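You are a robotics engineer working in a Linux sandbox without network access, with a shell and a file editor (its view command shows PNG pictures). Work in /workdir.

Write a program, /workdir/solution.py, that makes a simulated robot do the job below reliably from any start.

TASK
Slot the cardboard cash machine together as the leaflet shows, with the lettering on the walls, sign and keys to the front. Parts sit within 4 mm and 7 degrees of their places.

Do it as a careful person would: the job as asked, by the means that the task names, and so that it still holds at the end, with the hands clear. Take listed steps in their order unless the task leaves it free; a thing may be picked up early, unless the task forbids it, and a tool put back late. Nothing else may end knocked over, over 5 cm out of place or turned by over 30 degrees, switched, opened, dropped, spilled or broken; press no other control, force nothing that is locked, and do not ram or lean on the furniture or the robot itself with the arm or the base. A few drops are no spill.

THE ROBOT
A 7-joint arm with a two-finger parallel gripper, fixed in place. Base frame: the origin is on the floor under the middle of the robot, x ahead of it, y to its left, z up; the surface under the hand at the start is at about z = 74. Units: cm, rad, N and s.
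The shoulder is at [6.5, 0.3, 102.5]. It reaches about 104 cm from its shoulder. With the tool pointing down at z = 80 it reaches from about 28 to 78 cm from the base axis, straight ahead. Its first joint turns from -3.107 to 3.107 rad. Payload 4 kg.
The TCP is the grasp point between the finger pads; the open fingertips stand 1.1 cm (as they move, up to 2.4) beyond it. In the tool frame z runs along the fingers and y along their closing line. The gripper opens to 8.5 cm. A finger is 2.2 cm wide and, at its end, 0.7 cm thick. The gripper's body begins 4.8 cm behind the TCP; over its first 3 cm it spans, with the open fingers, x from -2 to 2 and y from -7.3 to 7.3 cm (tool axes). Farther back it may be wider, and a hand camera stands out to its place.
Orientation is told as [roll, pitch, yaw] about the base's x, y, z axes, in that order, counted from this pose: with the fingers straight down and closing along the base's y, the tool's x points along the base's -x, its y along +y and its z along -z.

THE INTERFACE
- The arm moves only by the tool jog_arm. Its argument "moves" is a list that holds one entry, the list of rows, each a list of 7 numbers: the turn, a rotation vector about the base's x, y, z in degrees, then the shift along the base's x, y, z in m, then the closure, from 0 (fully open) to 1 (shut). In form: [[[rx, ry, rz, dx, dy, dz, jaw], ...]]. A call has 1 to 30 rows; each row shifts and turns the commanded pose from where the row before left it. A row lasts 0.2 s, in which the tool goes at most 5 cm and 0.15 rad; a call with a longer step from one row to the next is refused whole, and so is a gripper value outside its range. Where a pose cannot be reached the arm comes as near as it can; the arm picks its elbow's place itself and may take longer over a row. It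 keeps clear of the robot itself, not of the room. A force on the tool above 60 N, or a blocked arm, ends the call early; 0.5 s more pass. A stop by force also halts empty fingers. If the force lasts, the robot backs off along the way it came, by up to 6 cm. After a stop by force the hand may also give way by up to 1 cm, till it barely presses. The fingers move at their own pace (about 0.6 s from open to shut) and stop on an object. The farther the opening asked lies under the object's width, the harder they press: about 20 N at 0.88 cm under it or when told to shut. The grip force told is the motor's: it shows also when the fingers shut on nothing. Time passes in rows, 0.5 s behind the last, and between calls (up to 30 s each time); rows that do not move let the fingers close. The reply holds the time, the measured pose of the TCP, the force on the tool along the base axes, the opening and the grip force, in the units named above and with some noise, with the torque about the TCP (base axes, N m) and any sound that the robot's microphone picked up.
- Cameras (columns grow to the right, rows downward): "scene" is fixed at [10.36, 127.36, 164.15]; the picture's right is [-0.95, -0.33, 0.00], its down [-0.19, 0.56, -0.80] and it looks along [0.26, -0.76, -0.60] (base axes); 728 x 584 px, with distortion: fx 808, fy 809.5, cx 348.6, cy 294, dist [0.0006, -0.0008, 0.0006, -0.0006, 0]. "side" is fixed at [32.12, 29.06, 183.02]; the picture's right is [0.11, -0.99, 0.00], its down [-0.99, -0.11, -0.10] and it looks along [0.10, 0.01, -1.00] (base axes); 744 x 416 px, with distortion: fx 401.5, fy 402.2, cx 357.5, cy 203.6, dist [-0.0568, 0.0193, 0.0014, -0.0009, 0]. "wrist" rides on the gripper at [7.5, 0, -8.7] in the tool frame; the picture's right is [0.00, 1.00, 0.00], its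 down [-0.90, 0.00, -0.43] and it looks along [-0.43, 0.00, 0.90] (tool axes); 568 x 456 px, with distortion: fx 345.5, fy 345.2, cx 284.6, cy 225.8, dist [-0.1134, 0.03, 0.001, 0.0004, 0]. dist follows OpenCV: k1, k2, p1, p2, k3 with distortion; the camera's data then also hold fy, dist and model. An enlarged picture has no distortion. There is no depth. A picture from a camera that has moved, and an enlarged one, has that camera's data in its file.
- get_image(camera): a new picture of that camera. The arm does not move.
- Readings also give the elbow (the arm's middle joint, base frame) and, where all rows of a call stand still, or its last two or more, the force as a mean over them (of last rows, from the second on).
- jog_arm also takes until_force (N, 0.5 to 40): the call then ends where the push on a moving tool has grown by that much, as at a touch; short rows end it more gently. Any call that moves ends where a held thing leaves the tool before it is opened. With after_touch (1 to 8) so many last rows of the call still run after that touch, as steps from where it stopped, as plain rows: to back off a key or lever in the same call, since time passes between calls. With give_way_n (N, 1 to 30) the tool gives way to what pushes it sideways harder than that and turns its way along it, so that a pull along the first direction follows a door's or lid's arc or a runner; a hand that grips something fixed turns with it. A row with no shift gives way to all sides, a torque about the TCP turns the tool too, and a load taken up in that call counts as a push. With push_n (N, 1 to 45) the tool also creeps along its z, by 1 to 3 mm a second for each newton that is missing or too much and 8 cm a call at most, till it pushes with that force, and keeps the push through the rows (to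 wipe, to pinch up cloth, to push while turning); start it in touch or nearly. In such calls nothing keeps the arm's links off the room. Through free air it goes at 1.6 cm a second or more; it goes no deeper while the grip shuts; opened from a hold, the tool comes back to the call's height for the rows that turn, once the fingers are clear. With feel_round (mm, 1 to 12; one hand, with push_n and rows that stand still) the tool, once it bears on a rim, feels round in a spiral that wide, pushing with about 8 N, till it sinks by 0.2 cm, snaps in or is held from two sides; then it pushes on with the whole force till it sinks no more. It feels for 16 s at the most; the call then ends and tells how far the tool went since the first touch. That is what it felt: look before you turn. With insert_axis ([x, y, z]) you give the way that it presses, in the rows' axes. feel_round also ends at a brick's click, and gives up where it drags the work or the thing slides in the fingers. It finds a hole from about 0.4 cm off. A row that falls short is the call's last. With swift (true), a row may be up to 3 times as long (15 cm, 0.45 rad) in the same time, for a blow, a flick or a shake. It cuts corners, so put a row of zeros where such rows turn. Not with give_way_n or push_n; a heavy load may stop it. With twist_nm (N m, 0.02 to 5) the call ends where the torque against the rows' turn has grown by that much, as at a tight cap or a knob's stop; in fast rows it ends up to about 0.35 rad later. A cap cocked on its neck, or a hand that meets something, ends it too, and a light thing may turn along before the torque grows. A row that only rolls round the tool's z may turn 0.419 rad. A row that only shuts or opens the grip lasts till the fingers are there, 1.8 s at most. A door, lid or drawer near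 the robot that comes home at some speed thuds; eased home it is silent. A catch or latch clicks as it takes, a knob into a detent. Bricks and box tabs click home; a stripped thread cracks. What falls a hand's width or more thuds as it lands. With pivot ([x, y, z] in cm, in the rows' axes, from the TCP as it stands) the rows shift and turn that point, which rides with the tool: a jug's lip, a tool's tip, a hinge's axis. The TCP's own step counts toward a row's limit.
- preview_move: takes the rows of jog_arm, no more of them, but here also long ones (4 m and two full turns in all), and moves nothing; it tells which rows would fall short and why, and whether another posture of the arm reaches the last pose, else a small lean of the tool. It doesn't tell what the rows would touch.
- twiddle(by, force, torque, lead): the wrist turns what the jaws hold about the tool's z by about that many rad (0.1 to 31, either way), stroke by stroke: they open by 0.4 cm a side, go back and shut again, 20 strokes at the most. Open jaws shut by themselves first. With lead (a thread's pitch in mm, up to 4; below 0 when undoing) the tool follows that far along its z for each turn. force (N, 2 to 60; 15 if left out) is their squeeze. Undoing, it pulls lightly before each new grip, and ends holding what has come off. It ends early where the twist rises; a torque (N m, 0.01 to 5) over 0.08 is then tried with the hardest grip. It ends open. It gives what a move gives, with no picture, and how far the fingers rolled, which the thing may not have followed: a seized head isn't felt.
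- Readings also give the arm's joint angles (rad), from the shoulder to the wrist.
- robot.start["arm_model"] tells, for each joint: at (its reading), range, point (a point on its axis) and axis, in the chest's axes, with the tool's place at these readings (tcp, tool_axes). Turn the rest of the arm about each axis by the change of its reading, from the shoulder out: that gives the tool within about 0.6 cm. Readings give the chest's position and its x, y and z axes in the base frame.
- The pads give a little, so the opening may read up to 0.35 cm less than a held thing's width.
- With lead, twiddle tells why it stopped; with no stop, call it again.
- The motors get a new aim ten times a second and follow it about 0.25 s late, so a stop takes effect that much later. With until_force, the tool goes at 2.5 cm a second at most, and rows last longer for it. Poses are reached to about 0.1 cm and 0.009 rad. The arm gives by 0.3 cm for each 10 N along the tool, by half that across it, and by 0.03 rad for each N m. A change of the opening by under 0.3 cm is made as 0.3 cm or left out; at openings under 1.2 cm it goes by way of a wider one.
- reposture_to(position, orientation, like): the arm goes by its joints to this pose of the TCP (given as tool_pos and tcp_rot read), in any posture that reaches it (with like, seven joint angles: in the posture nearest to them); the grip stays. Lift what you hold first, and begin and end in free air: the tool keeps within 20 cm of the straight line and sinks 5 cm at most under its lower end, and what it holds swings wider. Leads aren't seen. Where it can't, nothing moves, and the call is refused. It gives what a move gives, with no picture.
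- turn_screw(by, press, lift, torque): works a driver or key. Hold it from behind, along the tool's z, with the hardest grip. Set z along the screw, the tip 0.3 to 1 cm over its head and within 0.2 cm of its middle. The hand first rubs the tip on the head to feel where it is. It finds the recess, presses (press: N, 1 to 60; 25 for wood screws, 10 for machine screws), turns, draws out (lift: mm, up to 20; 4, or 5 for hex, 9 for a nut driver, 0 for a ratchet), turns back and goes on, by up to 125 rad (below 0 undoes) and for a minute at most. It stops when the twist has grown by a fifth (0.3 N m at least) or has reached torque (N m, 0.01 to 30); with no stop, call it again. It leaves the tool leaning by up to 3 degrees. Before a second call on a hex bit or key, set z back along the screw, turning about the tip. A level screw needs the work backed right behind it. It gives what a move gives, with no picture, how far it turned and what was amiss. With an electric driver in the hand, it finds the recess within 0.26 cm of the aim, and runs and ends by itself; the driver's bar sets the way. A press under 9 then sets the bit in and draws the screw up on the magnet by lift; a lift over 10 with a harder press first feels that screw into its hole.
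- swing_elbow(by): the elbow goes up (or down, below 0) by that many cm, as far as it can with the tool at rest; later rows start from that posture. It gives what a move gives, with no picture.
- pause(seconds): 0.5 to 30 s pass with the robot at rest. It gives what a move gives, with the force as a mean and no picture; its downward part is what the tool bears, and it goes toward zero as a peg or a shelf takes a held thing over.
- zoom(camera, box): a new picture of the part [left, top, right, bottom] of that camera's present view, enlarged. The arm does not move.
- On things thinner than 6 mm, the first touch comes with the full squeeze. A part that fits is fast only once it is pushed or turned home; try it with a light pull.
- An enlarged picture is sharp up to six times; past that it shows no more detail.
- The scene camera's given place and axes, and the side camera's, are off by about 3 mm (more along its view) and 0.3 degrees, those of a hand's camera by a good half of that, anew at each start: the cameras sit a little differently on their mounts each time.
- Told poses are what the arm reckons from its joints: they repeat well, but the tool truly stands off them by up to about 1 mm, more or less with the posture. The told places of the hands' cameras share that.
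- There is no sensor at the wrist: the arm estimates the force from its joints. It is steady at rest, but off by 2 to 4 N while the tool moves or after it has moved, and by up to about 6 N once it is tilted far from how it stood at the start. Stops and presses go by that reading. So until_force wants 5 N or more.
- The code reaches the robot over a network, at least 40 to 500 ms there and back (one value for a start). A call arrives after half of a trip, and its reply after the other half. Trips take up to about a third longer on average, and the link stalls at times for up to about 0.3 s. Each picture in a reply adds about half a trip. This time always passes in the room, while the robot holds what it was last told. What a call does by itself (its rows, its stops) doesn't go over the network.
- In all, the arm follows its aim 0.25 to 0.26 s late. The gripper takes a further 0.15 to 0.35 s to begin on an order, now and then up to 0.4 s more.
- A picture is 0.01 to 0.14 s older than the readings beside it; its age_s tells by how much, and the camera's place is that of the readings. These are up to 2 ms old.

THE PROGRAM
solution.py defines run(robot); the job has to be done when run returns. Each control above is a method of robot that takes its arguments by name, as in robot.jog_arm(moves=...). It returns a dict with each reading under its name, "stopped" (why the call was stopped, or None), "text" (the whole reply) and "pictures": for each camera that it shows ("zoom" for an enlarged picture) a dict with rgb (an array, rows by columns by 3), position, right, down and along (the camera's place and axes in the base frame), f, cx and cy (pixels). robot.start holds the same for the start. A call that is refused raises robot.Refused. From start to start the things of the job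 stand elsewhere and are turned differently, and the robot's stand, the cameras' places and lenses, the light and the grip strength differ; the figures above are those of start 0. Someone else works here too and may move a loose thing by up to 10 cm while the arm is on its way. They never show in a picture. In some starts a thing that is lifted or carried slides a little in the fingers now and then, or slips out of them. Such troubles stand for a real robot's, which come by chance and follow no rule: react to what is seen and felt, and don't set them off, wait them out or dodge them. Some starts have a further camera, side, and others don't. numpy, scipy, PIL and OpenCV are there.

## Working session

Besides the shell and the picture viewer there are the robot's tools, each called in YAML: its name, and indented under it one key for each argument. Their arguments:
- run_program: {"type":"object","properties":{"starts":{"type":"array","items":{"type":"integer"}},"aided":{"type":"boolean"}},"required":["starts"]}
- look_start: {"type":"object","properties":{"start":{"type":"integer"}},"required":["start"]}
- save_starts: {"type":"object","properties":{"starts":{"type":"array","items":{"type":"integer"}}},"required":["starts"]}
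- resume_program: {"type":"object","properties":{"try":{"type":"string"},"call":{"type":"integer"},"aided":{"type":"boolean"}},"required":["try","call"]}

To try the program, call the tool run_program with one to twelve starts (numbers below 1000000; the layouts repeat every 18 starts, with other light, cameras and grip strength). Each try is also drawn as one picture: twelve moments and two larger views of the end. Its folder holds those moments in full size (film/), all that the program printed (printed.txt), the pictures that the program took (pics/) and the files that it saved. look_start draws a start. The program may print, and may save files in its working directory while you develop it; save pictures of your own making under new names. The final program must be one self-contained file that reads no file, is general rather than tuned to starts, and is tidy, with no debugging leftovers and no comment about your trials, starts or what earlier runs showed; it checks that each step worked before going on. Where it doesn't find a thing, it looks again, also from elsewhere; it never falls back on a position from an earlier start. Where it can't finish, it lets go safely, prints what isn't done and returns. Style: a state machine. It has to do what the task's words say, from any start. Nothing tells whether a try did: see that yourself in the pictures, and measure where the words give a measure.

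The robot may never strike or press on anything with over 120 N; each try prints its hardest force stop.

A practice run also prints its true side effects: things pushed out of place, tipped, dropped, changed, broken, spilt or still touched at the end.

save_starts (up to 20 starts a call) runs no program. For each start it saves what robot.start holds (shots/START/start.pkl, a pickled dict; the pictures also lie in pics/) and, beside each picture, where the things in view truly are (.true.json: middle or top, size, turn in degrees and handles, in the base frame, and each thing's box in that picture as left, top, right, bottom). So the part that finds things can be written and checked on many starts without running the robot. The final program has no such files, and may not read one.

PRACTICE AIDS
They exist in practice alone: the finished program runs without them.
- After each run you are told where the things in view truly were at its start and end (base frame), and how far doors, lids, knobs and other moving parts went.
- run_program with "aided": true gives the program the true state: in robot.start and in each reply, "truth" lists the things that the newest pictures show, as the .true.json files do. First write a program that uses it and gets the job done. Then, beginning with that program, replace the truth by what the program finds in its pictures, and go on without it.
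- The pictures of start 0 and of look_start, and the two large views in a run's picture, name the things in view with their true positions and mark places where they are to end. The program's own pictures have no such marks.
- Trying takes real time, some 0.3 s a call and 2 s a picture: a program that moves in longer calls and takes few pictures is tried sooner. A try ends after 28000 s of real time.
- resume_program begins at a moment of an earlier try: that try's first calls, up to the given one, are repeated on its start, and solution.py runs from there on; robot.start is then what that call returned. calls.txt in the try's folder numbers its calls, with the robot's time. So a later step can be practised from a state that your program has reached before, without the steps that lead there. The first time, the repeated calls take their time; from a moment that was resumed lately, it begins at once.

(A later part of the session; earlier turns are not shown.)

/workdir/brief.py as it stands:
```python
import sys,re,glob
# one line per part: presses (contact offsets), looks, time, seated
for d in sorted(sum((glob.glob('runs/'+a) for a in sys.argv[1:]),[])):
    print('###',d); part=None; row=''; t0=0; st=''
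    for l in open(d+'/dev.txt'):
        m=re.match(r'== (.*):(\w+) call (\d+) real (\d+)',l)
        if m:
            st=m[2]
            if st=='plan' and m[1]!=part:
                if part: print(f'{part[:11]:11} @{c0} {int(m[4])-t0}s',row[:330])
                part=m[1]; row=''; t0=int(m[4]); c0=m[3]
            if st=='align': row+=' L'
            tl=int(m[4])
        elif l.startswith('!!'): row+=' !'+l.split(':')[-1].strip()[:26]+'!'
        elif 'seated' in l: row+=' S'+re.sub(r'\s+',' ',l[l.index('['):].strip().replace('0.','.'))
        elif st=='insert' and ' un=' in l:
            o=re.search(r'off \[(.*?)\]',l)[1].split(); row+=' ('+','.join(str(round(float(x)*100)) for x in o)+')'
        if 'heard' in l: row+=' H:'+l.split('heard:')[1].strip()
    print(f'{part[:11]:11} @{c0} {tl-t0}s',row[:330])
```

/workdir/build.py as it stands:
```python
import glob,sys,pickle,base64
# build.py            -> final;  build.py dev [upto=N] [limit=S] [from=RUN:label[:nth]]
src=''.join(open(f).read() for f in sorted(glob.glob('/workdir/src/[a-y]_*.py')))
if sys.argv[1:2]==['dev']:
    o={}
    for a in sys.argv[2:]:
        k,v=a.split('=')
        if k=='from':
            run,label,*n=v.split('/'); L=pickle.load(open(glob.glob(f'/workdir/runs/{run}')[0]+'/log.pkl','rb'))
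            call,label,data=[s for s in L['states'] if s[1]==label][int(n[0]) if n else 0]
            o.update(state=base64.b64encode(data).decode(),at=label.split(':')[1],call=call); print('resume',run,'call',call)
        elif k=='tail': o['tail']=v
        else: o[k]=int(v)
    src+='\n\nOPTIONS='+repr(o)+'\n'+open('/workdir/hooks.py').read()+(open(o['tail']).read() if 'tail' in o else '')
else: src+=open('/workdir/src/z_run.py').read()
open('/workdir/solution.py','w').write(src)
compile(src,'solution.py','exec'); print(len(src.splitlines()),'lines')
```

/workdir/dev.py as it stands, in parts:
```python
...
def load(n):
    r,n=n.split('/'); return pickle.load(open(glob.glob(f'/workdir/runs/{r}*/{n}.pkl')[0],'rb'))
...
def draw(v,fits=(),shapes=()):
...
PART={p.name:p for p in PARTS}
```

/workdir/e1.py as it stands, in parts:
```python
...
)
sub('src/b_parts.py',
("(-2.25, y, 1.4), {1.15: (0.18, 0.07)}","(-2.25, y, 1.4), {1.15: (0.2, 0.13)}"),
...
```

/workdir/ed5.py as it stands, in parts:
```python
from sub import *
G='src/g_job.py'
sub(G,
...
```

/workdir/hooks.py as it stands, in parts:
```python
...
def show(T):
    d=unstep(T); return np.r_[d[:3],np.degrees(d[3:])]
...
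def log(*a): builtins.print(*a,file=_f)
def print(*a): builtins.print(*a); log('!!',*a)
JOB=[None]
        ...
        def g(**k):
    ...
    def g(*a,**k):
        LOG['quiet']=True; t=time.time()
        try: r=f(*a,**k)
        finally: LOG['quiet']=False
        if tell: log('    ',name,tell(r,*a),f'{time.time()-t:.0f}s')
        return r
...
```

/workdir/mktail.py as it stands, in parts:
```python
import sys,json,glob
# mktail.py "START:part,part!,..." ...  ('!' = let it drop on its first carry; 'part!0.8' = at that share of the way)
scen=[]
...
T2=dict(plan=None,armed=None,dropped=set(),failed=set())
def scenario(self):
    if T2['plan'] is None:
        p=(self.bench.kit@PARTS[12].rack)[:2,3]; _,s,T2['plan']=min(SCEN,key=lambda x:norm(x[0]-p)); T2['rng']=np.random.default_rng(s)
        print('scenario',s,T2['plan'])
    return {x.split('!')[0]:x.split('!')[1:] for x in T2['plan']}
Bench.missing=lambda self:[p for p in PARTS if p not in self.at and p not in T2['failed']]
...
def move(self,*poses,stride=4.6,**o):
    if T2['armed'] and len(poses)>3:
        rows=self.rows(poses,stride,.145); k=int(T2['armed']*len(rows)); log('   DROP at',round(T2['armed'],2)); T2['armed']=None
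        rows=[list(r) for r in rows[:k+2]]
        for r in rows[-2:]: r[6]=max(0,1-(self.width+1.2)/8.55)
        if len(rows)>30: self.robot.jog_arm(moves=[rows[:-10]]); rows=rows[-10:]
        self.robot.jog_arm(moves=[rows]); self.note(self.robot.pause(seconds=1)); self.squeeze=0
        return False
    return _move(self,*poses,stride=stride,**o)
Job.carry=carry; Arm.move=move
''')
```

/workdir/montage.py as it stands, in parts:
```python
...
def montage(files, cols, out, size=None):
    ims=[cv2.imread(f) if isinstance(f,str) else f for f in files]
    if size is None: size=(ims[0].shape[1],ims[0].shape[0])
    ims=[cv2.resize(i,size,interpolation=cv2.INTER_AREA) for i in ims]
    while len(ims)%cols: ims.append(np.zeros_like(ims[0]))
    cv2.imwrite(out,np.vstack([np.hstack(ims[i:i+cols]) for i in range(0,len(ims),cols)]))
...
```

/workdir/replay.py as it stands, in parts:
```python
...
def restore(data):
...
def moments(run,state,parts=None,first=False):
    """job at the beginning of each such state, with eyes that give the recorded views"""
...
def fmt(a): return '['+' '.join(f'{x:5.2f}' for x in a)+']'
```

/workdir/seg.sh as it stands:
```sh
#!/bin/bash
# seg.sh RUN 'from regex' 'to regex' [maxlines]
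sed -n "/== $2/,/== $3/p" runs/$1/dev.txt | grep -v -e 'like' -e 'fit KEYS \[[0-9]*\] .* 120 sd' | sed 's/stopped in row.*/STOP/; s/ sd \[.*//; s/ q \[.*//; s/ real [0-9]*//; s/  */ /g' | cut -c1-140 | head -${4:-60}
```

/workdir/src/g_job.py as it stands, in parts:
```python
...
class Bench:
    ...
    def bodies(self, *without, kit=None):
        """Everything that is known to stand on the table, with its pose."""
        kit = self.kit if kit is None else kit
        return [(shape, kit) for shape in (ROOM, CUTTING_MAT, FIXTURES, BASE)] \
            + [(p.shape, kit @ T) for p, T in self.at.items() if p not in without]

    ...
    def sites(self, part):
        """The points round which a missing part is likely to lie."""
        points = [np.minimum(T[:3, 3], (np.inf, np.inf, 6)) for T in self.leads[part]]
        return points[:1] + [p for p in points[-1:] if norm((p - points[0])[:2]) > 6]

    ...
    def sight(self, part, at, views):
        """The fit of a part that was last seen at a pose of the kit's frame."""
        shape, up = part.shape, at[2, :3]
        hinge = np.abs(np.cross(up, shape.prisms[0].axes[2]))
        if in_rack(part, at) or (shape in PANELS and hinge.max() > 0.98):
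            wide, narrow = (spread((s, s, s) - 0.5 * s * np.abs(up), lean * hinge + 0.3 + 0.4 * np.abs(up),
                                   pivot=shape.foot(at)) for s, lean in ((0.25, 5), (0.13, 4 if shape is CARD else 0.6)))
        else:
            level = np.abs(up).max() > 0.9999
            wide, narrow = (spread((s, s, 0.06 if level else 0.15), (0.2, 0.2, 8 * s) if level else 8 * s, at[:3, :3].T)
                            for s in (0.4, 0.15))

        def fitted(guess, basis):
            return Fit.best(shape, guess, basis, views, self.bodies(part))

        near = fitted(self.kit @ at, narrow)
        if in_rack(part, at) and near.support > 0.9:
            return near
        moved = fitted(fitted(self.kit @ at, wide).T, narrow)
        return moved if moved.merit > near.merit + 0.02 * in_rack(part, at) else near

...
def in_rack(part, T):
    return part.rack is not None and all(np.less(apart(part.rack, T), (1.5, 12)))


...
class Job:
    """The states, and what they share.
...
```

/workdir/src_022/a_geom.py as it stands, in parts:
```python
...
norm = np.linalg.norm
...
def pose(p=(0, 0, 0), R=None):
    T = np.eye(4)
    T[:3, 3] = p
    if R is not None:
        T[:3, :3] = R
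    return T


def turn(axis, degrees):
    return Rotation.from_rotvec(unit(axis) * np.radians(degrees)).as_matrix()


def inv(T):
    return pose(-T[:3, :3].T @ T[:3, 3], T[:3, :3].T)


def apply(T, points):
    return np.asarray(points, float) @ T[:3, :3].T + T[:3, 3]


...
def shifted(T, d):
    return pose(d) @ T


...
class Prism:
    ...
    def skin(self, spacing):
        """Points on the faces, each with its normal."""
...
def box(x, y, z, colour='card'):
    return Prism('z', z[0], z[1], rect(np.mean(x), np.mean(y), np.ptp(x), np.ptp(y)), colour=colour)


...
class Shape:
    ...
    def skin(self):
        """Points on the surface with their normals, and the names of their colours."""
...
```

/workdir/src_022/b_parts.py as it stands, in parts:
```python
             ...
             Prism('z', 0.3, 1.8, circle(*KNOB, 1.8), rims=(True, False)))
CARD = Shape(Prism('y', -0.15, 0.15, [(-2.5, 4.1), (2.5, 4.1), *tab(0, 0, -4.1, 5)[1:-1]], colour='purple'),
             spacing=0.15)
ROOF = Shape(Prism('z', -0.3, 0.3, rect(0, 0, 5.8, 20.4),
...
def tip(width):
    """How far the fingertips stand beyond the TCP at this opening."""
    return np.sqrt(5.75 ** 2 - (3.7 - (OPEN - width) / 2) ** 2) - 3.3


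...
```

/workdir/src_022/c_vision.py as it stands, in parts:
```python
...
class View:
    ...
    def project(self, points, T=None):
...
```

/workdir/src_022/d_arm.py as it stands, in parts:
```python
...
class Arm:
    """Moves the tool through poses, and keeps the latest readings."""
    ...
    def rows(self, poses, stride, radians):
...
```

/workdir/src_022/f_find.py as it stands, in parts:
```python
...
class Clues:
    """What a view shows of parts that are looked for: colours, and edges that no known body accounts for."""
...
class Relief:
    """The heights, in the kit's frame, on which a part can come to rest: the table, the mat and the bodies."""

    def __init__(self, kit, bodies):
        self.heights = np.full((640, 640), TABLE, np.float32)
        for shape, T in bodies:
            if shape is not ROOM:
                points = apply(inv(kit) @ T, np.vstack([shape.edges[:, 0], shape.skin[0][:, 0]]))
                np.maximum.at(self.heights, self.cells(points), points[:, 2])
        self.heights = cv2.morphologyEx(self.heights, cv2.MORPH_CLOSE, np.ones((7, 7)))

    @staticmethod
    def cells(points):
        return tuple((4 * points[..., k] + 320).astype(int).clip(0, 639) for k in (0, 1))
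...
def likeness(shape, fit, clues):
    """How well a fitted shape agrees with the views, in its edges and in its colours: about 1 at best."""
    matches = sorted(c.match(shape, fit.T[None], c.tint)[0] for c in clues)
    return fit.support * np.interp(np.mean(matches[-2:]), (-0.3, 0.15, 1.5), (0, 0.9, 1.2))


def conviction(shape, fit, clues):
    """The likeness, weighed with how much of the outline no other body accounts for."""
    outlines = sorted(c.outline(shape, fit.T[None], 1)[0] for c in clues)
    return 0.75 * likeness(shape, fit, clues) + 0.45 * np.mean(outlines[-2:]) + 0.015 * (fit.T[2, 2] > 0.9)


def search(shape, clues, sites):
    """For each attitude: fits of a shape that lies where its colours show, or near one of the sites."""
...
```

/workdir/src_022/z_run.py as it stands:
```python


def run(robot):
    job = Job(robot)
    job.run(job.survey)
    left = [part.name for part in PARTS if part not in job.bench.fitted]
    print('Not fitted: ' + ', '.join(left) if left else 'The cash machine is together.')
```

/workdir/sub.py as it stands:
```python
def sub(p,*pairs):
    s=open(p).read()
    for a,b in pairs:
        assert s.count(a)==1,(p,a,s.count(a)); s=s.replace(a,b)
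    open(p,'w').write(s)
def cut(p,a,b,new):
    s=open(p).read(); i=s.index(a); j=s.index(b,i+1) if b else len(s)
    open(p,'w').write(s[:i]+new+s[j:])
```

View /workdir/v/o.png

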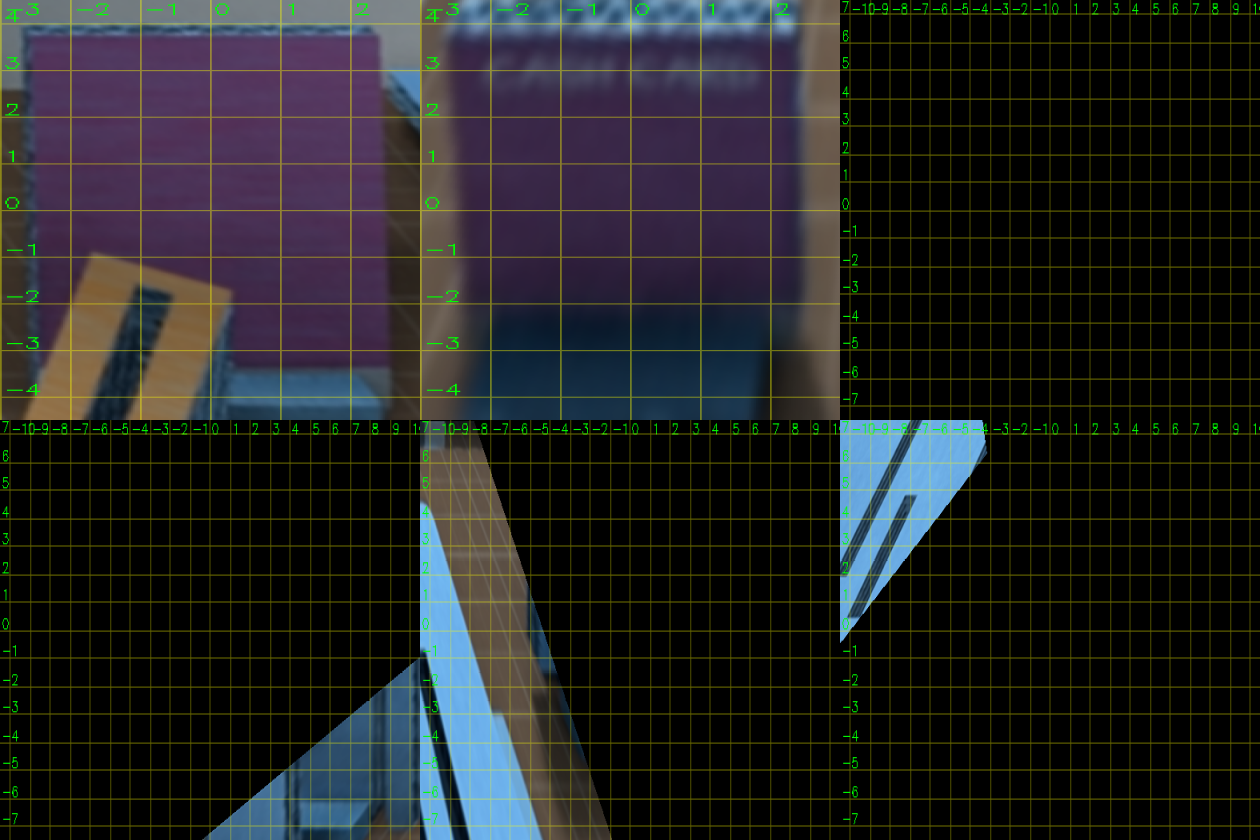

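```bash
cd /workdir && cat > ed6.py <<'E'
from sub import *
import re
for f in ('src/b_parts.py','src/f_find.py'):
    s=open(f).read().replace("'metal'","'grey'"); open(f,'w').write(s)
sub('src/b_parts.py',("""colour='purple'),
             spacing=0.15)""","""colour='purple'),
             spacing=0.15, paint=[box((-3, 3), (-1, -0.1), (-5, -2.85), 'grey')])"""))
sub('src/f_find.py',("""                np.maximum.at(self.heights""","""                points = points[(points[:, 2] < 5) | (np.abs(np.abs(points[:, 1]) - 9.6) > 0.75)]
                np.maximum.at(self.heights"""),
("""on which a part can come to rest: the table, the mat and the bodies.\"\"\"
""","""on which a part can come to rest: the table, the mat and the bodies.

    What juts out high above the machine's sides is left out, since a part can lie under it.
    \"\"\"
"""))
sub('src/g_job.py',("        if in_rack(part, at) and near.support > 0.9:","        if part.rack is not None and near.support > 0.9:"))
E
python ed6.py && cat > t47.py <<'E'
from replay import *
import sys
run,name=sys.argv[1:3]; nth=int(sys.argv[3]) if len(sys.argv)>3 else 0
j=[j for j in moments(run,'scan',[name])][nth]
b=j.bench; views=j.views[:int(sys.argv[4]) if len(sys.argv)>4 else 5]; part=PART[name]
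if not hasattr(b,'from_aside'): b.from_aside=b.kit
print('leads',[fmt(show(T)) for T in b.leads[part]],[v.call for v in views])
clues=[Clues(v,b.kit,b.bodies()) for v in views]; t=time.time(); R=[]
for fits in search(part.shape,clues,b.sites(part)):
    for f in fits: R.append((conviction(part.shape,f,clues),f))
R.sort(key=lambda r:-r[0])
for c,f in R[:6]: print(f'{c:.2f} {f.support:.2f}/{f.merit:.2f} {f.count} like {likeness(part.shape,f,clues):.2f}',fmt(show(inv(b.kit)@f.T)))
print(time.time()-t)
f=R[0][1]; ims=[]
for v in views[:6]:
    im=draw(v,[f]); p=v.project(f.T[:3,3]).astype(int); r=int(1.0*norm(part.shape.high-part.shape.low)*v.f[0]/norm(v.eye-f.T[:3,3]))
    im=cv2.copyMakeBorder(im,600,600,600,600,cv2.BORDER_CONSTANT); p=p.clip(-100,800)+600; r=min(r,450); ims.append(im[p[1]-r:p[1]+r,p[0]-r:p[0]+r])
montage(ims,3,'v/o.png',(400,400))
E
OMP_NUM_THREADS=1 python t47.py 023_start4 card
```

```text
leads ['[-6.42 -13.74 13.81  0.93  0.20 -0.30]'] [195, 196, 199, 202, 203]
1.08 0.99/0.80 600 like 1.10 [-7.41 -12.62 -0.43 -70.06 -0.71 -0.21]
1.08 0.99/0.80 600 like 1.10 [-7.41 -12.62 -0.43 -70.06 -0.71 -0.21]
1.08 0.99/0.80 600 like 1.10 [-7.41 -12.62 -0.43 -70.06 -0.71 -0.21]
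1.08 0.99/0.80 600 like 1.10 [-7.41 -12.62 -0.43 -70.06 -0.71 -0.21]
1.08 0.99/0.80 600 like 1.10 [-7.41 -12.62 -0.44 -70.06 -0.71 -0.20]
1.08 0.99/0.80 600 like 1.10 [-7.41 -12.62 -0.44 -70.06 -0.71 -0.20]
17.038923740386963
```

```bash
cd /workdir && cat > t48.py <<'E'
from replay import *
import sys
# slides seen at the first look, in the tool's frame
for d in sorted(glob.glob('runs/01[5-9]*')+glob.glob('runs/02[2-9]*')):
    try: L=pickle.load(open(d+'/log.pkl','rb'))
    except Exception: continue
    S=L['states']; out=[]
    for k in range(1,len(S)-1):
        if S[k][1].endswith(':align') and S[k-1][1].endswith(':carry'):
            try: a,b=restore(S[k][2]),restore(S[k+1][2])
            except Exception as e: continue
            if a.held is None or b.held is None: continue
            D=b.held@inv(a.held); c=np.array([0,0,tip(a.grasp.width)-.8]); s=apply(D,c)-c; r=show(D)[3:]
            if norm(s)>.3 or norm(r)>3: out.append(f"{a.part.name}{fmt(s)}{fmt(r)} g{fmt(-a.arm.tool[2,:3])}")
    if out: print(d[5:],*out,sep='\n    ')
E
OMP_NUM_THREADS=1 python t48.py; python - <<'E'
import json,glob
for s in range(18):
    t={x['name']:x for f in glob.glob(f'/workdir/shots/{s}/pics/*.true.json') for x in json.load(open(f))['things']}
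    print(s,t['back wall']['centre'][:2],t['back wall']['yaw'],end='; ')
E
```

```text
015_start14
    money[-0.13  0.11  0.25][-0.01  0.04  0.10] g[ 0.01 -0.00  1.00]
015_start8
    front wall[ 0.40  0.00 -0.27][ 0.56  0.65  0.18] g[ 0.00  0.00  1.00]
    screen[-0.25 -0.04 -0.20][-0.21 -0.28  0.08] g[-0.00 -0.00  1.00]
016_start1
    right side wall[-0.19 -0.03  0.51][ 0.26  2.47  0.02] g[-0.38  0.00  0.93]
    card[ 0.02 -0.04  0.30][ 0.18 -0.22 -0.22] g[ 0.00  0.00  1.00]
    key block[ 0.02 -0.06 -0.14][-3.89  0.20  0.55] g[ 0.26 -0.00  0.97]
017_start29
    card[-0.27 -0.00  0.18][ 0.32  0.04 -0.16] g[-0.00  0.00  1.00]
017_start31
    battery[ 0.00  0.01  1.50][ 1.18  3.53  0.84] g[ 0.01 -0.00  1.00]
018_start14
    right bearer[-0.02  0.02  0.43][ 0.03 -0.77 -0.11] g[-0.00  0.00  1.00]
    key block[-0.09 -0.01  0.05][ 0.18  3.48  0.19] g[-0.26  0.00  0.97]
018_start25
    back wall[-0.08 -0.00  0.41][ 0.14 -3.02 -0.05] g[-0.00 -0.00  1.00]
019_start31
    screen[-0.20  0.02  0.15][-0.29  3.70  0.02] g[ 0.00 -0.00  1.00]
019_start39
    front wall[ 0.30 -0.04  0.03][-0.37  0.08  0.10] g[ 0.01 -0.00  1.00]
022_start49
    front wall[ 0.49  0.00  0.20][-0.53 -0.18 -0.34] g[-0.00 -0.00  1.00]
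023_start3
    left side wall[ 0.26  0.00 -0.44][ 0.16 -5.39  0.01] g[ 0.13  0.00  0.99]
0 [65.0, 0.0] -90.0; 1 [65.0, 0.0] -90.0; 2 [65.0, -5.0] -90.0; 3 [65.0, -5.0] -90.0; 4 [65.0, 5.0] -90.0; 5 [65.0, 0.0] -90.0; 6 [70.0, 0.0] -90.0; 7 [70.0, -10.0] -90.0; 8 [65.0, 5.0] -90.0; 9 [65.0, 0.0] -90.0; 10 [75.0, 0.0] -90.0; 11 [70.0, 5.0] -90.0; 12 [65.0, -10.0] -90.0; 13 [75.0, -5.0] -90.0; 14 [35.3, -70.7] -135.0; 15 [70.0, -10.0] -90.0; 16 [75.0, -5.0] -90.0; 17 [75.0, -10.0] -90.0; 
```

```bash
cd /workdir && python - <<'E'
from sub import *
sub('mktail.py',
("    return {x.split('!')[0]:x.split('!')[1:] for x in T2['plan']}","    return {x.split('!')[0].strip('~'):x.split('!')[1:] for x in T2['plan']}"),
("""k=int(T2['armed']*len(rows)); log(""","""d=np.cumsum(norm(np.array(rows)[:,3:5],axis=1)); k=int(np.searchsorted(d,T2['armed']*d[-1])); log("""),
("rows=[list(r) for r in rows[:k+2]]","rows=[list(r) for r in rows[:k+1]]"),
("Job.carry=carry; Arm.move=move","""_pinch=Arm.pinch
def pinch(self,width):
    j=JOB[0]; g=j.grasp
    if j.part.name+'~' in T2['plan'] and (j.part,0) not in T2['dropped']:
        T2['dropped'].add((j.part,0)); rng=T2['rng']; true=self.tool
        P=apply(inv(true)@g.taken,j.part.shape.skin[0][:,0]); depth=tip(width)-P[np.abs(P[:,0])<1.1,2].min()
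        d=min(rng.uniform(.5,1.5),depth-.35); a=rng.uniform(-5,5); log('   SLIDE',round(d,2),round(a,1),'depth',round(depth,2))
        self.move(shifted(true,d*Z)@pose(R=turn(Y,a))); r=_pinch(self,width); T2['true']=self.tool; self.tool=true; T2['fake']=True; return r
    return _pinch(self,width)
Arm.pinch=pinch
_out=Job.set_out
def set_out(self):
    if T2.pop('fake',0): self.arm.tool=T2['true']
    _out(self)
Job.set_out=set_out
Job.carry=carry; Arm.move=move"""))
E
P='card sleeve,right side wall,left side wall,front wall,back wall,screen!,deck!,card!,key block!,roof!,sign!'
python mktail.py "2:$P" "6:$P" '13:card sleeve~,right bearer~,left bearer~,back roller~,front roller~,money~,right side wall~,left side wall~,front wall~,back wall~,screen~,deck~,card~,key block~,roof~,sign~' '14:battery~,motor~,receipt roll~,card sleeve,right side wall~,left side wall~,front wall~,back wall~,screen~,deck~,card~,roof~,sign~' && python build.py dev limit=3000 patience=6 tail=tail2.py
```

```text
2429 lines
```

run_program:
  starts: [2,6,13,14]

```text
start 2: the program ran to its end; ended at 1133 s after 691 calls; force stops 0; side effects: none; picture: runs/024_start2/film.png
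truly, at the start (base frame, cm): yellow motor middle [34.2, 6.4, 75.7], turned 127.0 degrees; red battery middle [42.3, -13.2, 77.2], turned -66.0 degrees; card sleeve middle [39.8, 0.0, 77.5], turned -96.0 degrees; white receipt roll middle [32.3, -10.7, 75.5], turned 140.0 degrees; roller bearer middle [40.0, 53.5, 77.4], turned 0.0 degrees; roller bearer middle [40.0, 49.3, 77.4], turned 0.0 degrees; note roller middle [37.0, 41.5, 76.3], turned 0.0 degrees; note roller middle [42.0, 41.5, 76.3], turned 0.0 degrees; play money bundle middle [34.9, 31.5, 75.4], turned 72.0 degrees; side wall middle [43.0, 62.5, 82.9], turned 0.0 degrees; side wall middle [43.0, 58.0, 82.9], turned 0.0 degrees; front wall middle [55.0, -5.0, 77.8], turned -90.0 degrees; back wall middle [65.0, -5.0, 81.8], turned -90.0 degrees; screen panel middle [60.0, -5.0, 78.8], turned -90.0 degrees; deck panel middle [60.8, 52.5, 77.0], turned -90.0 degrees; key block middle [39.0, 19.5, 75.4], turned -90.0 degrees
truly, at the end (base frame, cm): yellow motor middle [34.2, 6.4, 75.7], turned 127.0 degrees; red battery middle [42.3, -13.2, 77.2], turned -66.0 degrees; card sleeve middle [52.3, 17.7, 78.7], turned -90.0 degrees; white receipt roll middle [32.3, -10.7, 75.5], turned 140.0 degrees; roller bearer middle [40.0, 53.5, 77.4], turned 0.0 degrees; roller bearer middle [40.0, 49.3, 77.4], turned 0.0 degrees; note roller middle [37.0, 41.5, 76.3], turned 0.0 degrees; note roller middle [42.0, 41.5, 76.3], turned 0.0 degrees; play money bundle middle [34.9, 31.5, 75.4], turned 72.0 degrees; side wall middle [55.1, 32.5, 83.5], turned 0.0 degrees; side wall middle [55.1, 15.5, 83.5], turned 0.0 degrees; front wall middle [48.5, 24.0, 79.6], turned -90.0 degrees; back wall middle [61.8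, 24.0, 83.6], turned -90.0 degrees; screen panel middle [58.2, 24.0, 86.6], turned -90.0 degrees; deck panel middle [52.0, 24.0, 83.6], turned -90.0 degrees; key block middle [52.3, 24.6, 83.5], turned -90.0 degrees
scenario 2 ['card sleeve', 'right side wall', 'left side wall', 'front wall', 'back wall', 'screen!', 'deck!', 'card!', 'key block!', 'roof!', 'sign!']
back wall: it does not sit in its place
screen: it has slipped out of the fingers
deck: it has slipped out of the fingers
card: it has slipped out of the fingers
card: it does not sit in its place
key block: it has slipped out of the fingers
roof: it has slipped out of the fingers
roof: it is not where it was let go
sign: it has slipped out of the fingers
fitted 11 sim 1132.7 real 2302

start 6: the program ran to its end; ended at 1697 s after 1115 calls; force stops 0; side effects: none; picture: runs/024_start6/film.png
truly, at the start (base frame, cm): yellow motor middle [40.8, 2.8, 75.7], turned -168.0 degrees; red battery middle [41.4, 9.6, 77.2], turned 145.0 degrees; card sleeve middle [44.3, -7.9, 77.5], turned -177.0 degrees; white receipt roll middle [44.3, 17.6, 76.3], turned -90.0 degrees; roller bearer middle [45.0, 58.5, 77.4], turned 0.0 degrees; roller bearer middle [45.0, 54.3, 77.4], turned 0.0 degrees; note roller middle [42.0, 46.5, 76.3], turned 0.0 degrees; note roller middle [47.0, 46.5, 76.3], turned 0.0 degrees; play money bundle middle [43.7, 34.5, 75.4], turned 0.0 degrees; side wall middle [48.0, 67.5, 82.9], turned 0.0 degrees; side wall middle [48.0, 63.0, 82.9], turned 0.0 degrees; front wall middle [60.0, 0.0, 77.8], turned -90.0 degrees; back wall middle [70.0, 0.0, 81.8], turned -90.0 degrees; screen panel middle [65.0, 0.0, 78.8], turned -90.0 degrees; deck panel middle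 [65.8, 57.5, 77.0], turned -90.0 degrees; key block middle [38.0, 24.5, 75.3], turned 76.0 degrees
truly, at the end (base frame, cm): yellow motor middle [40.8, 2.8, 75.7], turned -168.0 degrees; red battery middle [41.4, 9.6, 77.2], turned 145.0 degrees; card sleeve middle [57.3, 22.7, 78.7], turned -90.0 degrees; white receipt roll middle [44.3, 17.6, 76.3], turned -90.0 degrees; roller bearer middle [45.0, 58.5, 77.4], turned 0.0 degrees; roller bearer middle [45.0, 54.3, 77.4], turned 0.0 degrees; note roller middle [42.0, 46.5, 76.3], turned 0.0 degrees; note roller middle [47.0, 46.5, 76.3], turned 0.0 degrees; play money bundle middle [43.7, 34.5, 75.4], turned 0.0 degrees; side wall middle [60.1, 37.5, 83.5], turned 0.0 degrees; side wall middle [60.1, 20.5, 83.5], turned 0.0 degrees; front wall middle [53.5, 29.0, 79.6], turned -90.0 degrees; back wall middle [66.7, 29.0, 83.6], turned -90.0 degrees; screen panel middle [63.1, 29.0, 86.6], turned -90.0 degrees; deck panel middle [57.0, 28.9, 83.6], turned -90.0 degrees; key block middle [38.0, 24.5, 75.3], turned 77.0 degrees
scenario 6 ['card sleeve', 'right side wall', 'left side wall', 'front wall', 'back wall', 'screen!', 'deck!', 'card!', 'key block!', 'roof!', 'sign!']
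back wall: no clear way for the arm
screen: it has slipped out of the fingers
deck: it has slipped out of the fingers
card: it has slipped out of the fingers
card: there is no way to take hold of it
fitted 7 sim 1697.2 real 3021

start 13: the program ran to its end; ended at 1498 s after 741 calls; force stops 0; side effects: none; picture: runs/024_start13/film.png
truly, at the start (base frame, cm): yellow motor middle [49.3, -13.4, 75.7], turned 1.0 degrees; red battery middle [47.6, 23.5, 77.2], turned 117.0 degrees; card sleeve middle [49.5, -2.5, 77.5], turned -90.0 degrees; white receipt roll middle [40.6, 38.9, 75.1], turned 83.0 degrees; roller bearer middle [50.0, 53.5, 77.4], turned 0.0 degrees; roller bearer middle [50.0, 49.3, 77.4], turned 0.0 degrees; note roller middle [47.0, 41.5, 76.3], turned 0.0 degrees; note roller middle [52.0, 41.5, 76.3], turned 0.0 degrees; play money bundle middle [47.0, 29.6, 75.4], turned -78.0 degrees; side wall middle [53.0, 62.5, 82.9], turned 0.0 degrees; side wall middle [53.0, 58.0, 82.9], turned 0.0 degrees; front wall middle [65.0, -5.0, 77.8], turned -90.0 degrees; back wall middle [75.0, -5.0, 81.8], turned -90.0 degrees; screen panel middle [70.0, -5.0, 78.8], turned -90.0 degrees; deck panel middle [70.8, 52.5, 77.0], turned -90.0 degrees; key block middle [46.1, 14.7, 75.4], turned 163.0 degrees
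truly, at the end (base frame, cm): yellow motor middle [49.3, -13.4, 75.7], turned 1.0 degrees; red battery middle [47.6, 23.5, 77.2], turned 117.0 degrees; card sleeve middle [63.4, 14.0, 77.5], turned 86.0 degrees; white receipt roll middle [40.6, 38.9, 75.1], turned 83.0 degrees; roller bearer middle [61.9, 33.3, 76.9], turned -2.0 degrees; roller bearer middle [62.9, 21.4, 76.9], turned 0.0 degrees; note roller middle [64.7, 26.3, 77.8], turned -126.0 degrees; note roller middle [60.5, 25.5, 77.9], turned -59.0 degrees; play money bundle middle [68.8, 4.8, 77.4], turned 160.0 degrees; side wall middle [53.0, 62.5, 82.9], turned 0.0 degrees; side wall middle [50.7, 57.3, 82.9], turned 0.0 degrees; front wall middle [65.0, -5.2, 77.8], turned -90.0 degrees; back wall middle [75.0, -5.0, 81.8], turned -90.0 degrees; screen panel middle [70.4, -5.1, 78.8], turned -90.0 degrees; deck panel middle [70.9, 52.5, 77.0], turned -90.0 degrees; key block middle [46.1, 14.7, 75.4], turned 163.0 degrees
scenario 13 ['card sleeve~', 'right bearer~', 'left bearer~', 'back roller~', 'front roller~', 'money~', 'right side wall~', 'left side wall~', 'front wall~', 'back wall~', 'screen~', 'deck~', 'card~', 'key block~', 'roof~', 'sign~']
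front roller: the fingers did not close on it as they should
right side wall: it does not go in
money: it is no longer in its place
money: there is no way to take hold of it
back roller: it is no longer in its place
front roller: it is no longer in its place
back roller: the right side wall is not where it was
back roller: it does not sit in its place
left bearer: it is no longer in its place
left bearer: the machine is not where it was
left bearer: it does not go in
right bearer: it is no longer in its place
right bearer: the right bearer is not where it was
right bearer: there is no way to take hold of it
right bearer: the right bearer is not where it was
right bearer: there is no way to take hold of it
fitted 1 sim 1497.3 real 3010

start 14: the program ran to its end; ended at 1247 s after 608 calls; force stops 0; side effects: none; picture: runs/024_start14/film.png
truly, at the start (base frame, cm): yellow motor middle [17.2, -50.6, 75.7], turned -15.0 degrees; red battery middle [21.7, -38.0, 76.4], turned 49.0 degrees; card sleeve middle [11.4, -56.1, 77.5], turned -143.0 degrees; white receipt roll middle [21.4, -47.0, 76.3], turned 167.0 degrees; roller bearer middle [59.0, -11.7, 77.4], turned -45.0 degrees; roller bearer middle [56.1, -14.6, 77.4], turned -45.0 degrees; note roller middle [48.4, -18.0, 76.3], turned -45.0 degrees; note roller middle [52.0, -21.6, 76.3], turned -45.0 degrees; play money bundle middle [39.5, -26.3, 75.4], turned -22.0 degrees; side wall middle [67.5, -7.4, 82.9], turned -45.0 degrees; side wall middle [64.3, -10.6, 82.9], turned -45.0 degrees; front wall middle [28.3, -63.6, 77.8], turned -135.0 degrees; back wall middle [35.3, -70.7, 81.8], turned -135.0 degrees; screen panel middle [31.8, -67.2, 78.8], turned -135.0 degrees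; deck panel middle [73.1, -27.1, 77.0], turned -135.0 degrees; key block middle [34.3, -35.0, 75.4], turned -135.0 degrees
truly, at the end (base frame, cm): yellow motor middle [50.2, -41.8, 77.5], turned -33.0 degrees; red battery middle [54.1, -47.4, 78.5], turned -107.0 degrees; card sleeve middle [51.5, -35.2, 78.1], turned 179.0 degrees; white receipt roll middle [59.7, -40.9, 78.7], turned -130.0 degrees; roller bearer middle [59.1, -11.6, 77.4], turned -45.0 degrees; roller bearer middle [56.1, -14.6, 77.4], turned -45.0 degrees; note roller middle [48.5, -18.0, 76.3], turned -45.0 degrees; note roller middle [52.0, -21.6, 76.3], turned -45.0 degrees; play money bundle middle [39.5, -26.3, 75.4], turned -22.0 degrees; side wall middle [59.1, -33.2, 84.1], turned -33.0 degrees; side wall middle [49.6, -48.0, 84.1], turned -33.0 degrees; front wall middle [26.7, -65.2, 77.8], turned -135.0 degrees; back wall middle [35.4, -70.7, 81.8], turned -135.0 degrees; screen panel middle [31.7, -67.3, 78.8], turned -135.0 degrees; deck panel middle [73.4, -26.5, 77.0], turned -134.0 degrees; key block middle [34.3, -35.0, 75.4], turned -135.0 degrees
scenario 14 ['battery~', 'motor~', 'receipt roll~', 'card sleeve', 'right side wall~', 'left side wall~', 'front wall~', 'back wall~', 'screen~', 'deck~', 'card~', 'roof~', 'sign~']
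motor: the fingers did not close on it as they should
card sleeve: the card sleeve is not where it was
front wall: it is not in the fingers as it was taken
receipt roll: it is no longer in its place
card sleeve: it is no longer in its place
motor: it is no longer in its place
battery: it is no longer in its place
battery: the machine is not where it was
battery: it is not in the fingers as it was taken
right side wall: it is no longer in its place
left side wall: it is no longer in its place
battery: the battery is not where it was
fitted 0 sim 1246.1 real 3374
```

```bash
cd /workdir && python brief.py '024*' | cut -c1-250; ./seg.sh 024_start13 'right side wall:plan' 'right side wall:recover' 75 | cut -c1-190
```

```text
### runs/024_start13
card sleeve @28 68s  L L (1,0,103) (0,1,0) S[ .03 -.01 .07 .96 .71 -179.96]
right beare @52 65s  L L (1,7,160) (3,-2,5) S[ .05 -.02 .02 .10 -.20 -.27]
left bearer @76 80s  L L (0,4,156) (6,4,95) (5,4,6) S[-.02 -.01 -.01 .15 -.42 -.17]
back roller @102 68s  L L (2,-2,237) (6,0,4) S[ .05 .02 -.01 .27 -.49 .11]
front rolle @128 172s  !the fingers did not close ! L (-2,7,246) (2,6,211) (5,1,163) (2,11,26) (9,15,14) S[ .07 -.04 -.10 -.30 -.83 .09]
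money       @188 57s  L L (0,-3,118) (10,2,-2) S[ .07 .01 .00 .29 .17 -179.97]
right side  @212 676s  L L (-42,-10,191) (-6,3,182) (4,5,181) (4,4,180) L L (-125,7,301) (-109,7,283) (-10,7,206) (5,1,203) (11,-5,186) (13,-5,176) L L (-38,5,259) (-11,4,253) (7,-2,252) (6,-2,251) L (3,-8,271) (3,-5,271) (0,-2,269) L !it does not go
money       @371 189s  !there is no way to take ho! !it is no longer in its pla! !it is no longer in its pla!
back roller @406 162s  !the right side wall is not! L (2,1,59) (-5,6,49) (-9,-1,49) !it does not sit in its pla! !it is no longer in its pla!
left bearer @462 743s  L !the machine is not where i! L (4,-20,139) (17,-21,154) (0,2,145) (-1,-3,93) (2,5,90) (4,-18,93) (0,-11,90) (5,-4,91) (4,0,90) L (-1,-6,146) (-8,1,95) (-8,9,94) (7,-11,94) (10,-9,94) (1,-9,94) (-10,-6,94) L (13,9,144) (24,4,9
right beare @629 609s  !the right bearer is not wh! !there is no way to take ho! !the right bearer is not wh! !there is no way to take ho!
### runs/024_start14
battery     @29 64s  L L (-1,2,116) (9,-5,4) S[ .06 -.07 -.07 -.97 -.61 .61]
motor       @53 119s  !the fingers did not close ! L (3,0,103) (6,4,3) S[ .05 .05 -.03 .74 .21 -.30]
receipt rol @106 68s  L L (0,-2,441) (-3,-5,6) (0,1,-1) S[ .00 .02 -.02 -.01 -.19 179.93]
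card sleeve @131 131s  !the card sleeve is not whe! L (-4,-7,94) (11,-1,45) (-3,0,-2) S[ -.03 -.02 .04 -.31 -.19 179.89]
right side  @179 192s  L L (8,-6,152) (1,2,94) (0,0,88) (1,0,90) (6,-1,87) (-18,15,108) (-12,16,106) L (-16,-6,157) (-12,-15,108) (-7,-15,8) S[ .00 -.05 .04 .10 .04 .01]
left side w @218 93s  L L (-1,-1,155) (0,0,96) (1,2,91) (7,-1,-5) S[-.08 -.03 .01 -.37 -.14 -.03]
front wall  @245 448s  L !it is not in the fingers a! H:thud L L L (3,-6,141) (2,8,8) !it is no longer in its pla! !it is no longer in its pla! !it is no longer in its pla! !it is no longer in its pla!
battery     @364 766s  L !the machine is not where i! L L L !it is not in the fingers a! !it is no longer in its pla! !it is no longer in its pla! !the battery is not where i!
### runs/024_start2
card sleeve @29 61s  L (8,-1,99) (-1,6,58) (0,-3,4) S[ .01 -.04 .05 -1.07 -.44 179.81]
right side  @51 67s  L (-6,13,159) (0,-2,109) (0,-1,7) S[ .02 -.09 -.00 -.04 -.14 -.01]
left side w @72 95s  L (7,-4,165) (1,3,94) (-7,6,74) (0,7,-2) S[-.09 .03 -.03 .32 .30 .48]
front wall  @95 74s  L (5,3,644) (0,12,146) (-2,7,-4) S[ .03 .08 -.04 -.09 .53 -.12]
back wall   @116 139s  L (12,5,1446) (-2,-9,958) (2,0,362) (4,3,56) (6,4,56) (1,-9,64) (0,-1,53) !it does not sit in its pla! L (0,-2,-9) (6,-1,-10) S[-.21 -.03 -.06 .09 .09 -.03]
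screen      @167 162s  !it has slipped out of the ! L (-2,2,847) (-6,0,363) (6,-1,-2) S[ .04 -.04 -.07 .20 .42 -.09]
deck        @222 155s  !it has slipped out of the ! L (0,5,139) (-1,6,6) S[-.06 -.03 .05 .10 .09 .18]
card        @279 661s  !it has slipped out of the ! L (2,0,134) (9,0,-27) L (-7,-4,661) (0,-5,477) (12,17,471) (0,-12,475) (7,-6,468) (-7,-6,471) (-6,6,465) L (-5,-1,514) (-1,-1,85) (-1,8,81) (-5,-3,83) (7,-8,81) (-19,4,82) (-5,7,78) L (0,3,30) (1,5,
key block   @461 122s  !it has slipped out of the ! L (2,6,76) (1,5,-6) S[ .05 .07 -.05 -.09 -.17 .01]
roof        @514 521s  !it has slipped out of the ! L (5,3,143) (-5,3,119) (-2,8,118) (4,-13,117) (-1,-7,117) (7,3,116) (15,-2,117) L (-17,6,150) (-18,-9,123) (-18,-7,123) (2,24,122) (4,21,94) (4,19,92) (1,-29,93) (1,-26,92) L (4,3,151) (-3,-1,120) (
sign        @636 159s  H:thud !it has slipped out of the ! L (2,12,165) (1,-7,-11) S[ .03 -.15 -.13 -.12 -.05 -.25]
### runs/024_start6
card sleeve @69 198s  L (0,3,104) (-4,-3,1) S[ .03 -.02 .02 1.10 -.06 -179.77]
right side  @145 185s  L (-1,0,160) (0,0,8) S[-.00 -.09 .09 .15 -.01 -.02]
left side w @221 203s  L (3,-6,160) (-7,6,87) (-2,2,-3) S[-.08 .03 .13 -.06 -.21 .09]
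front wall  @300 192s  L (1,3,643) (-1,4,150) (1,9,-5) S[ .13 .02 -.05 -.07 .23 -.09]
back wall   @377 583s  !no clear way for the arm! L (-4,-4,140) (1,-1,-21) L (5,-14,1450) (2,0,967) (-1,-6,363) (0,-2,-4) S[ .02 -.09 -.02 .15 .07 .09]
screen      @605 836s  !it has slipped out of the ! L (4,-15,125) (-3,12,140) (3,-8,-13) L (0,2,831) (1,5,341) (2,-2,2) S[ .07 -.01 .04 .12 .12 .03]
deck        @910 511s  !it has slipped out of the ! L (3,4,140) (1,5,5) S[ .05 .04 -.01 -.10 -.27 -.16]
card        @1081 99s  H:thud !it has slipped out of the ! !there is no way to take ho!
== right side wall:plan call 212
 choose_grasp c1.37 w0.6 o1.6 r1.7 tcp[ 1.12 0.00 -0.10] z[ 0.50 0.00 -0.87] cam[0.87 0.00 0.50] 2s
== right side wall:approach call 212
 214 jog 19 t 322.6 [51.54, 58.04, 87.31] F [-1.0, 0.5, 3.2] w 1.56 0.1
 fit SIDE [215] [ 0.04 0.02 0.06 0.58 -0.00 0.34] 0.96/0.66 211
 fit BATTERY [216] [-0.03 0.02 0.02 1.13 -1.12 0.20] 0.96/0.68 120
 fit MOTOR [216] [ 0.07 -0.07 -0.00 -0.68 0.72 0.28] 1.00/0.83 120
 fit ROLL [216] [-0.08 -0.11 -0.01 0.83 1.39 -0.04] 1.00/0.77 95
== right side wall:grip call 216
 217 jog 1 t 324.5 [51.75, 58.02, 86.89] F [-1.5, 2.0, 1.3] w 1.56 0.0 1s 
 218 jog 10 un=7 t 327.2 [53.86, 58.03, 83.37] F [-0.6, 3.0, 1.8] w 1.56 0.0 3s 
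 219 jog 2 un=7 t 328.4 [54.11, 57.96, 82.72] F [-0.3, 1.7, 0.1] w 1.56 0.0 1s 
 SLIDE 0.58 -0.6 depth 2.89
 220 jog 1 t 329.4 [54.03, 58.05, 83.41] F [1.6, 1.8, -0.7] w 1.56 0.0 2s 
 221 jog 1 t 330.7 [54.09, 58.01, 83.37] F [0.1, 1.1, -0.6] w 0.6 40.8 2s 
 222 jog 3 t 332.8 off [-12.01 42.51 1.82] rot [0.11 0.51 0.47] F [0.5, 1.6, 0.8] w 0.6 19.7 6s 
== right side wall:carry call 222
 224 jog 17 t 337.6 off [ 0.74 -0.03 3.88] rot [ 0.45 -1.78 -0.19] F [0.8, 2.7, 17.3] w 0.6 39.7
== right side wall:align call 224
 fit group [225] [-0.32 0.06 0.19 0.01 -0.05 0.05] 0.73/0.42 419
 fit group [226] [ 0.22 -0.06 -0.00 0.04 0.09 -0.07] 0.81/0.47 374
 fit SIDE [225, 226] [-0.02 0.03 0.06 -0.25 0.77 -0.01] 0.50/0.27 347
 fit SIDE [225, 226] [ 0.48 0.04 -0.18 0.08 8.10 -0.11] 0.56/0.30 365
 fit SIDE [225, 226] [-0.00 0.00 -0.01 0.04 0.02 0.04] 0.57/0.31 366
 fit SIDE [225, 226] [ 0.36 -0.05 -1.33 0.55 22.21 0.22] 0.88/0.56 437
 fit SIDE [225, 226] [-0.03 -0.01 0.03 0.32 0.74 0.78] 0.97/0.65 435
 228 jog 4 t 342.2 off [-1.59 -0.11 2.92] rot [ 0.13 0.38 -0.13] F [3.9, 1.5, 18.7] w 0.6 39.2 7s 
== right side wall:align call 228
 fit group [229] [-0.28 0.15 -0.05 -0.05 -0.06 0.49] 0.78/0.45 406
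 fit group [230] [ 0.04 0.02 0.02 -0.05 -0.05 0.32] 0.97/0.59 137
 fit SIDE [229, 230] [0.08 0.01 0.05 0.16 1.95 0.33] 0.97/0.66 440
 fit SIDE [229, 230] [ 0.10 0.01 -0.03 0.14 2.15 0.31] 0.95/0.66 438
 fit SIDE [229, 230] [-0.01 -0.00 0.05 0.04 -0.06 0.12] 0.97/0.66 437
== right side wall:insert call 230
 231 jog 5 un=8 t 346.0 off [-0.42 -0.10 1.91] rot [-0.11 0.44 -0.14] F [-3.5, 2.8, 1.3] w 0.6 39.5 11s STOP
 232 jog 2 un=8 t 347.2 off [-0.06 0.03 1.82] rot [-0.12 0.84 -0.14] F [-4.6, 2.6, 6.6] w 0.6 39.6 5s 
 233 jog 15 un=6 t 348.8 off [0.04 0.05 1.81] rot [ 0.02 0.61 -0.18] F [-1.6, 2.3, 1.8] w 0.6 39.0 6s STOP
 234 jog 15 un=8 t 350.5 off [0.04 0.04 1.80] rot [ 0.02 0.55 -0.12] F [-1.7, 2.7, 0.1] w 0.6 39.9 6s STOP
 235 jog 2 t 351.7 off [0.08 0.10 2.63] rot [ 0.02 0.55 -0.12] F [-2.3, 1.4, -1.7] w 0.6 39.2 3s 
== right side wall:align call 235
 fit group [236] [-0.40 0.16 -0.11 -0.12 0.02 0.72] 0.79/0.46 249
 fit group [237] [-0.04 -0.01 0.06 -0.14 -0.02 0.39] 0.94/0.60 161
 fit SIDE [236, 237] [ 0.12 0.01 0.04 0.12 1.08 -0.10] 0.59/0.35 463
 fit SIDE [236, 237] [ 0.32 0.02 0.42 -0.01 17.66 -0.12] 0.95/0.67 442
 fit SIDE [236, 237] [ 0.02 -0.00 -0.04 -0.09 0.19 -0.06] 0.96/0.67 440
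 239 jog 3 t 355.3 off [-1.90 0.08 3.39] rot [-0.21 0.13 -0.19] F [-1.5, 2.0, -0.1] w 0.6 39.1 3s 
== right side wall:align call 239
 fit group [240] [-0.37 0.08 -0.05 -0.13 -0.02 0.40] 0.77/0.46 210
 fit group [241] [0.00 0.11 0.12 0.00 0.04 0.05] 0.76/0.50 288
 fit SIDE [240, 241] [ 0.09 0.02 -0.19 0.03 -0.70 0.08] 0.98/0.69 442
 fit SIDE [240, 241] [ 0.12 0.02 -0.21 0.04 -0.73 0.07] 0.98/0.69 442
 fit SIDE [240, 241] [ 0.00 0.00 -0.00 0.02 -0.01 0.01] 0.97/0.69 442
== right side wall:insert call 241
 242 jog 5 un=8 t 358.4 off [-1.25 0.07 3.01] rot [-0.08 -0.54 0.32] F [-0.6, 3.5, -2.0] w 0.6 39.2 8s STOP
 243 jog 4 un=8 t 359.8 off [-1.09 0.07 2.83] rot [-0.12 -0.54 0.32] F [0.1, 2.5, 0.8] w 0.6 39.1 4s STOP
 244 jog 4 un=8 t 361.6 off [-0.10 0.07 2.06] rot [-0.05 -0.14 0.31] F [-1.2, 1.8, 1.3] w 0.6 39.1 5s STOP
 245 jog 16 un=6 t 363.1 off [0.05 0.01 2.03] rot [-0.01 -0.25 0.36] F [-1.5, 1.9, 2.6] w 0.6 39.2 5s STOP
 246 jog 16 un=8 t 365.2 off [ 0.11 -0.05 1.86] rot [-0.01 -0.36 0.36] F [0.1, 2.1, 1.1] w 0.6 39.1 6s STOP
 247 jog 15 un=8 t 367.1 off [ 0.13 -0.05 1.76] rot [-0.01 -0.25 0.36] F [-0.6, 2.4, 0.9] w 0.6 39.0 6s STOP
 248 jog 2 t 368.2 off [ 0.01 -0.05 2.67] rot [-0.05 -0.36 0.37] F [-2.4, 0.4, -1.7] w 0.6 39.1 3s 
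== right side wall:align call 248
 fit group [249] [-0.01 0.05 0.12 0.06 -0.02 -0.06] 0.61/0.41 149
 fit group [250] [ 0.13 0.04 0.13 0.01 -0.17 0.25] 0.61/0.40 246
 fit SIDE [249, 250] [ 0.05 0.01 0.02 0.15 0.19 -0.09] 0.61/0.38 436
 fit SIDE [249, 250] [ 0.09 0.02 0.18 0.05 13.02 -0.11] 0.94/0.69 414
 fit SIDE [249, 250] [ 0.02 0.00 -0.00 -0.01 -0.02 -0.03] 0.93/0.69 411
 252 jog 3 t 371.7 off [-2.16 -0.05 3.08] rot [-0.15 0.20 -0.49] F [-1.7, 3.5, 0.3] w 0.6 39.4 3s 
== right side wall:align call 252
 fit group [253] [-0.13 -0.15 -0.07 -0.14 -0.01 0.41] 0.78/0.53 86
 fit group [254] [-0.10 0.29 0.15 0.19 0.15 -0.01] 0.79/0.48 353
 fit SIDE [253, 254] [ 0.11 0.00 -0.08 -0.20 -0.56 -0.12] 0.96/0.67 389
 fit SIDE [253, 254] [ 0.14 0.01 -0.10 -0.13 -0.45 0.06] 0.97/0.68 394
 fit SIDE [253, 254] [-0.00 -0.01 0.00 -0.07 -0.11 -0.16] 0.95/0.67 389
== right side wall:insert call 254
 255 jog 5 un=8 t 375.3 off [-0.38 0.05 2.59] rot [ 0.01 0.31 -0.04] F [-2.7, 3.7, 0.4] w 0.6 39.1 7s STOP
```

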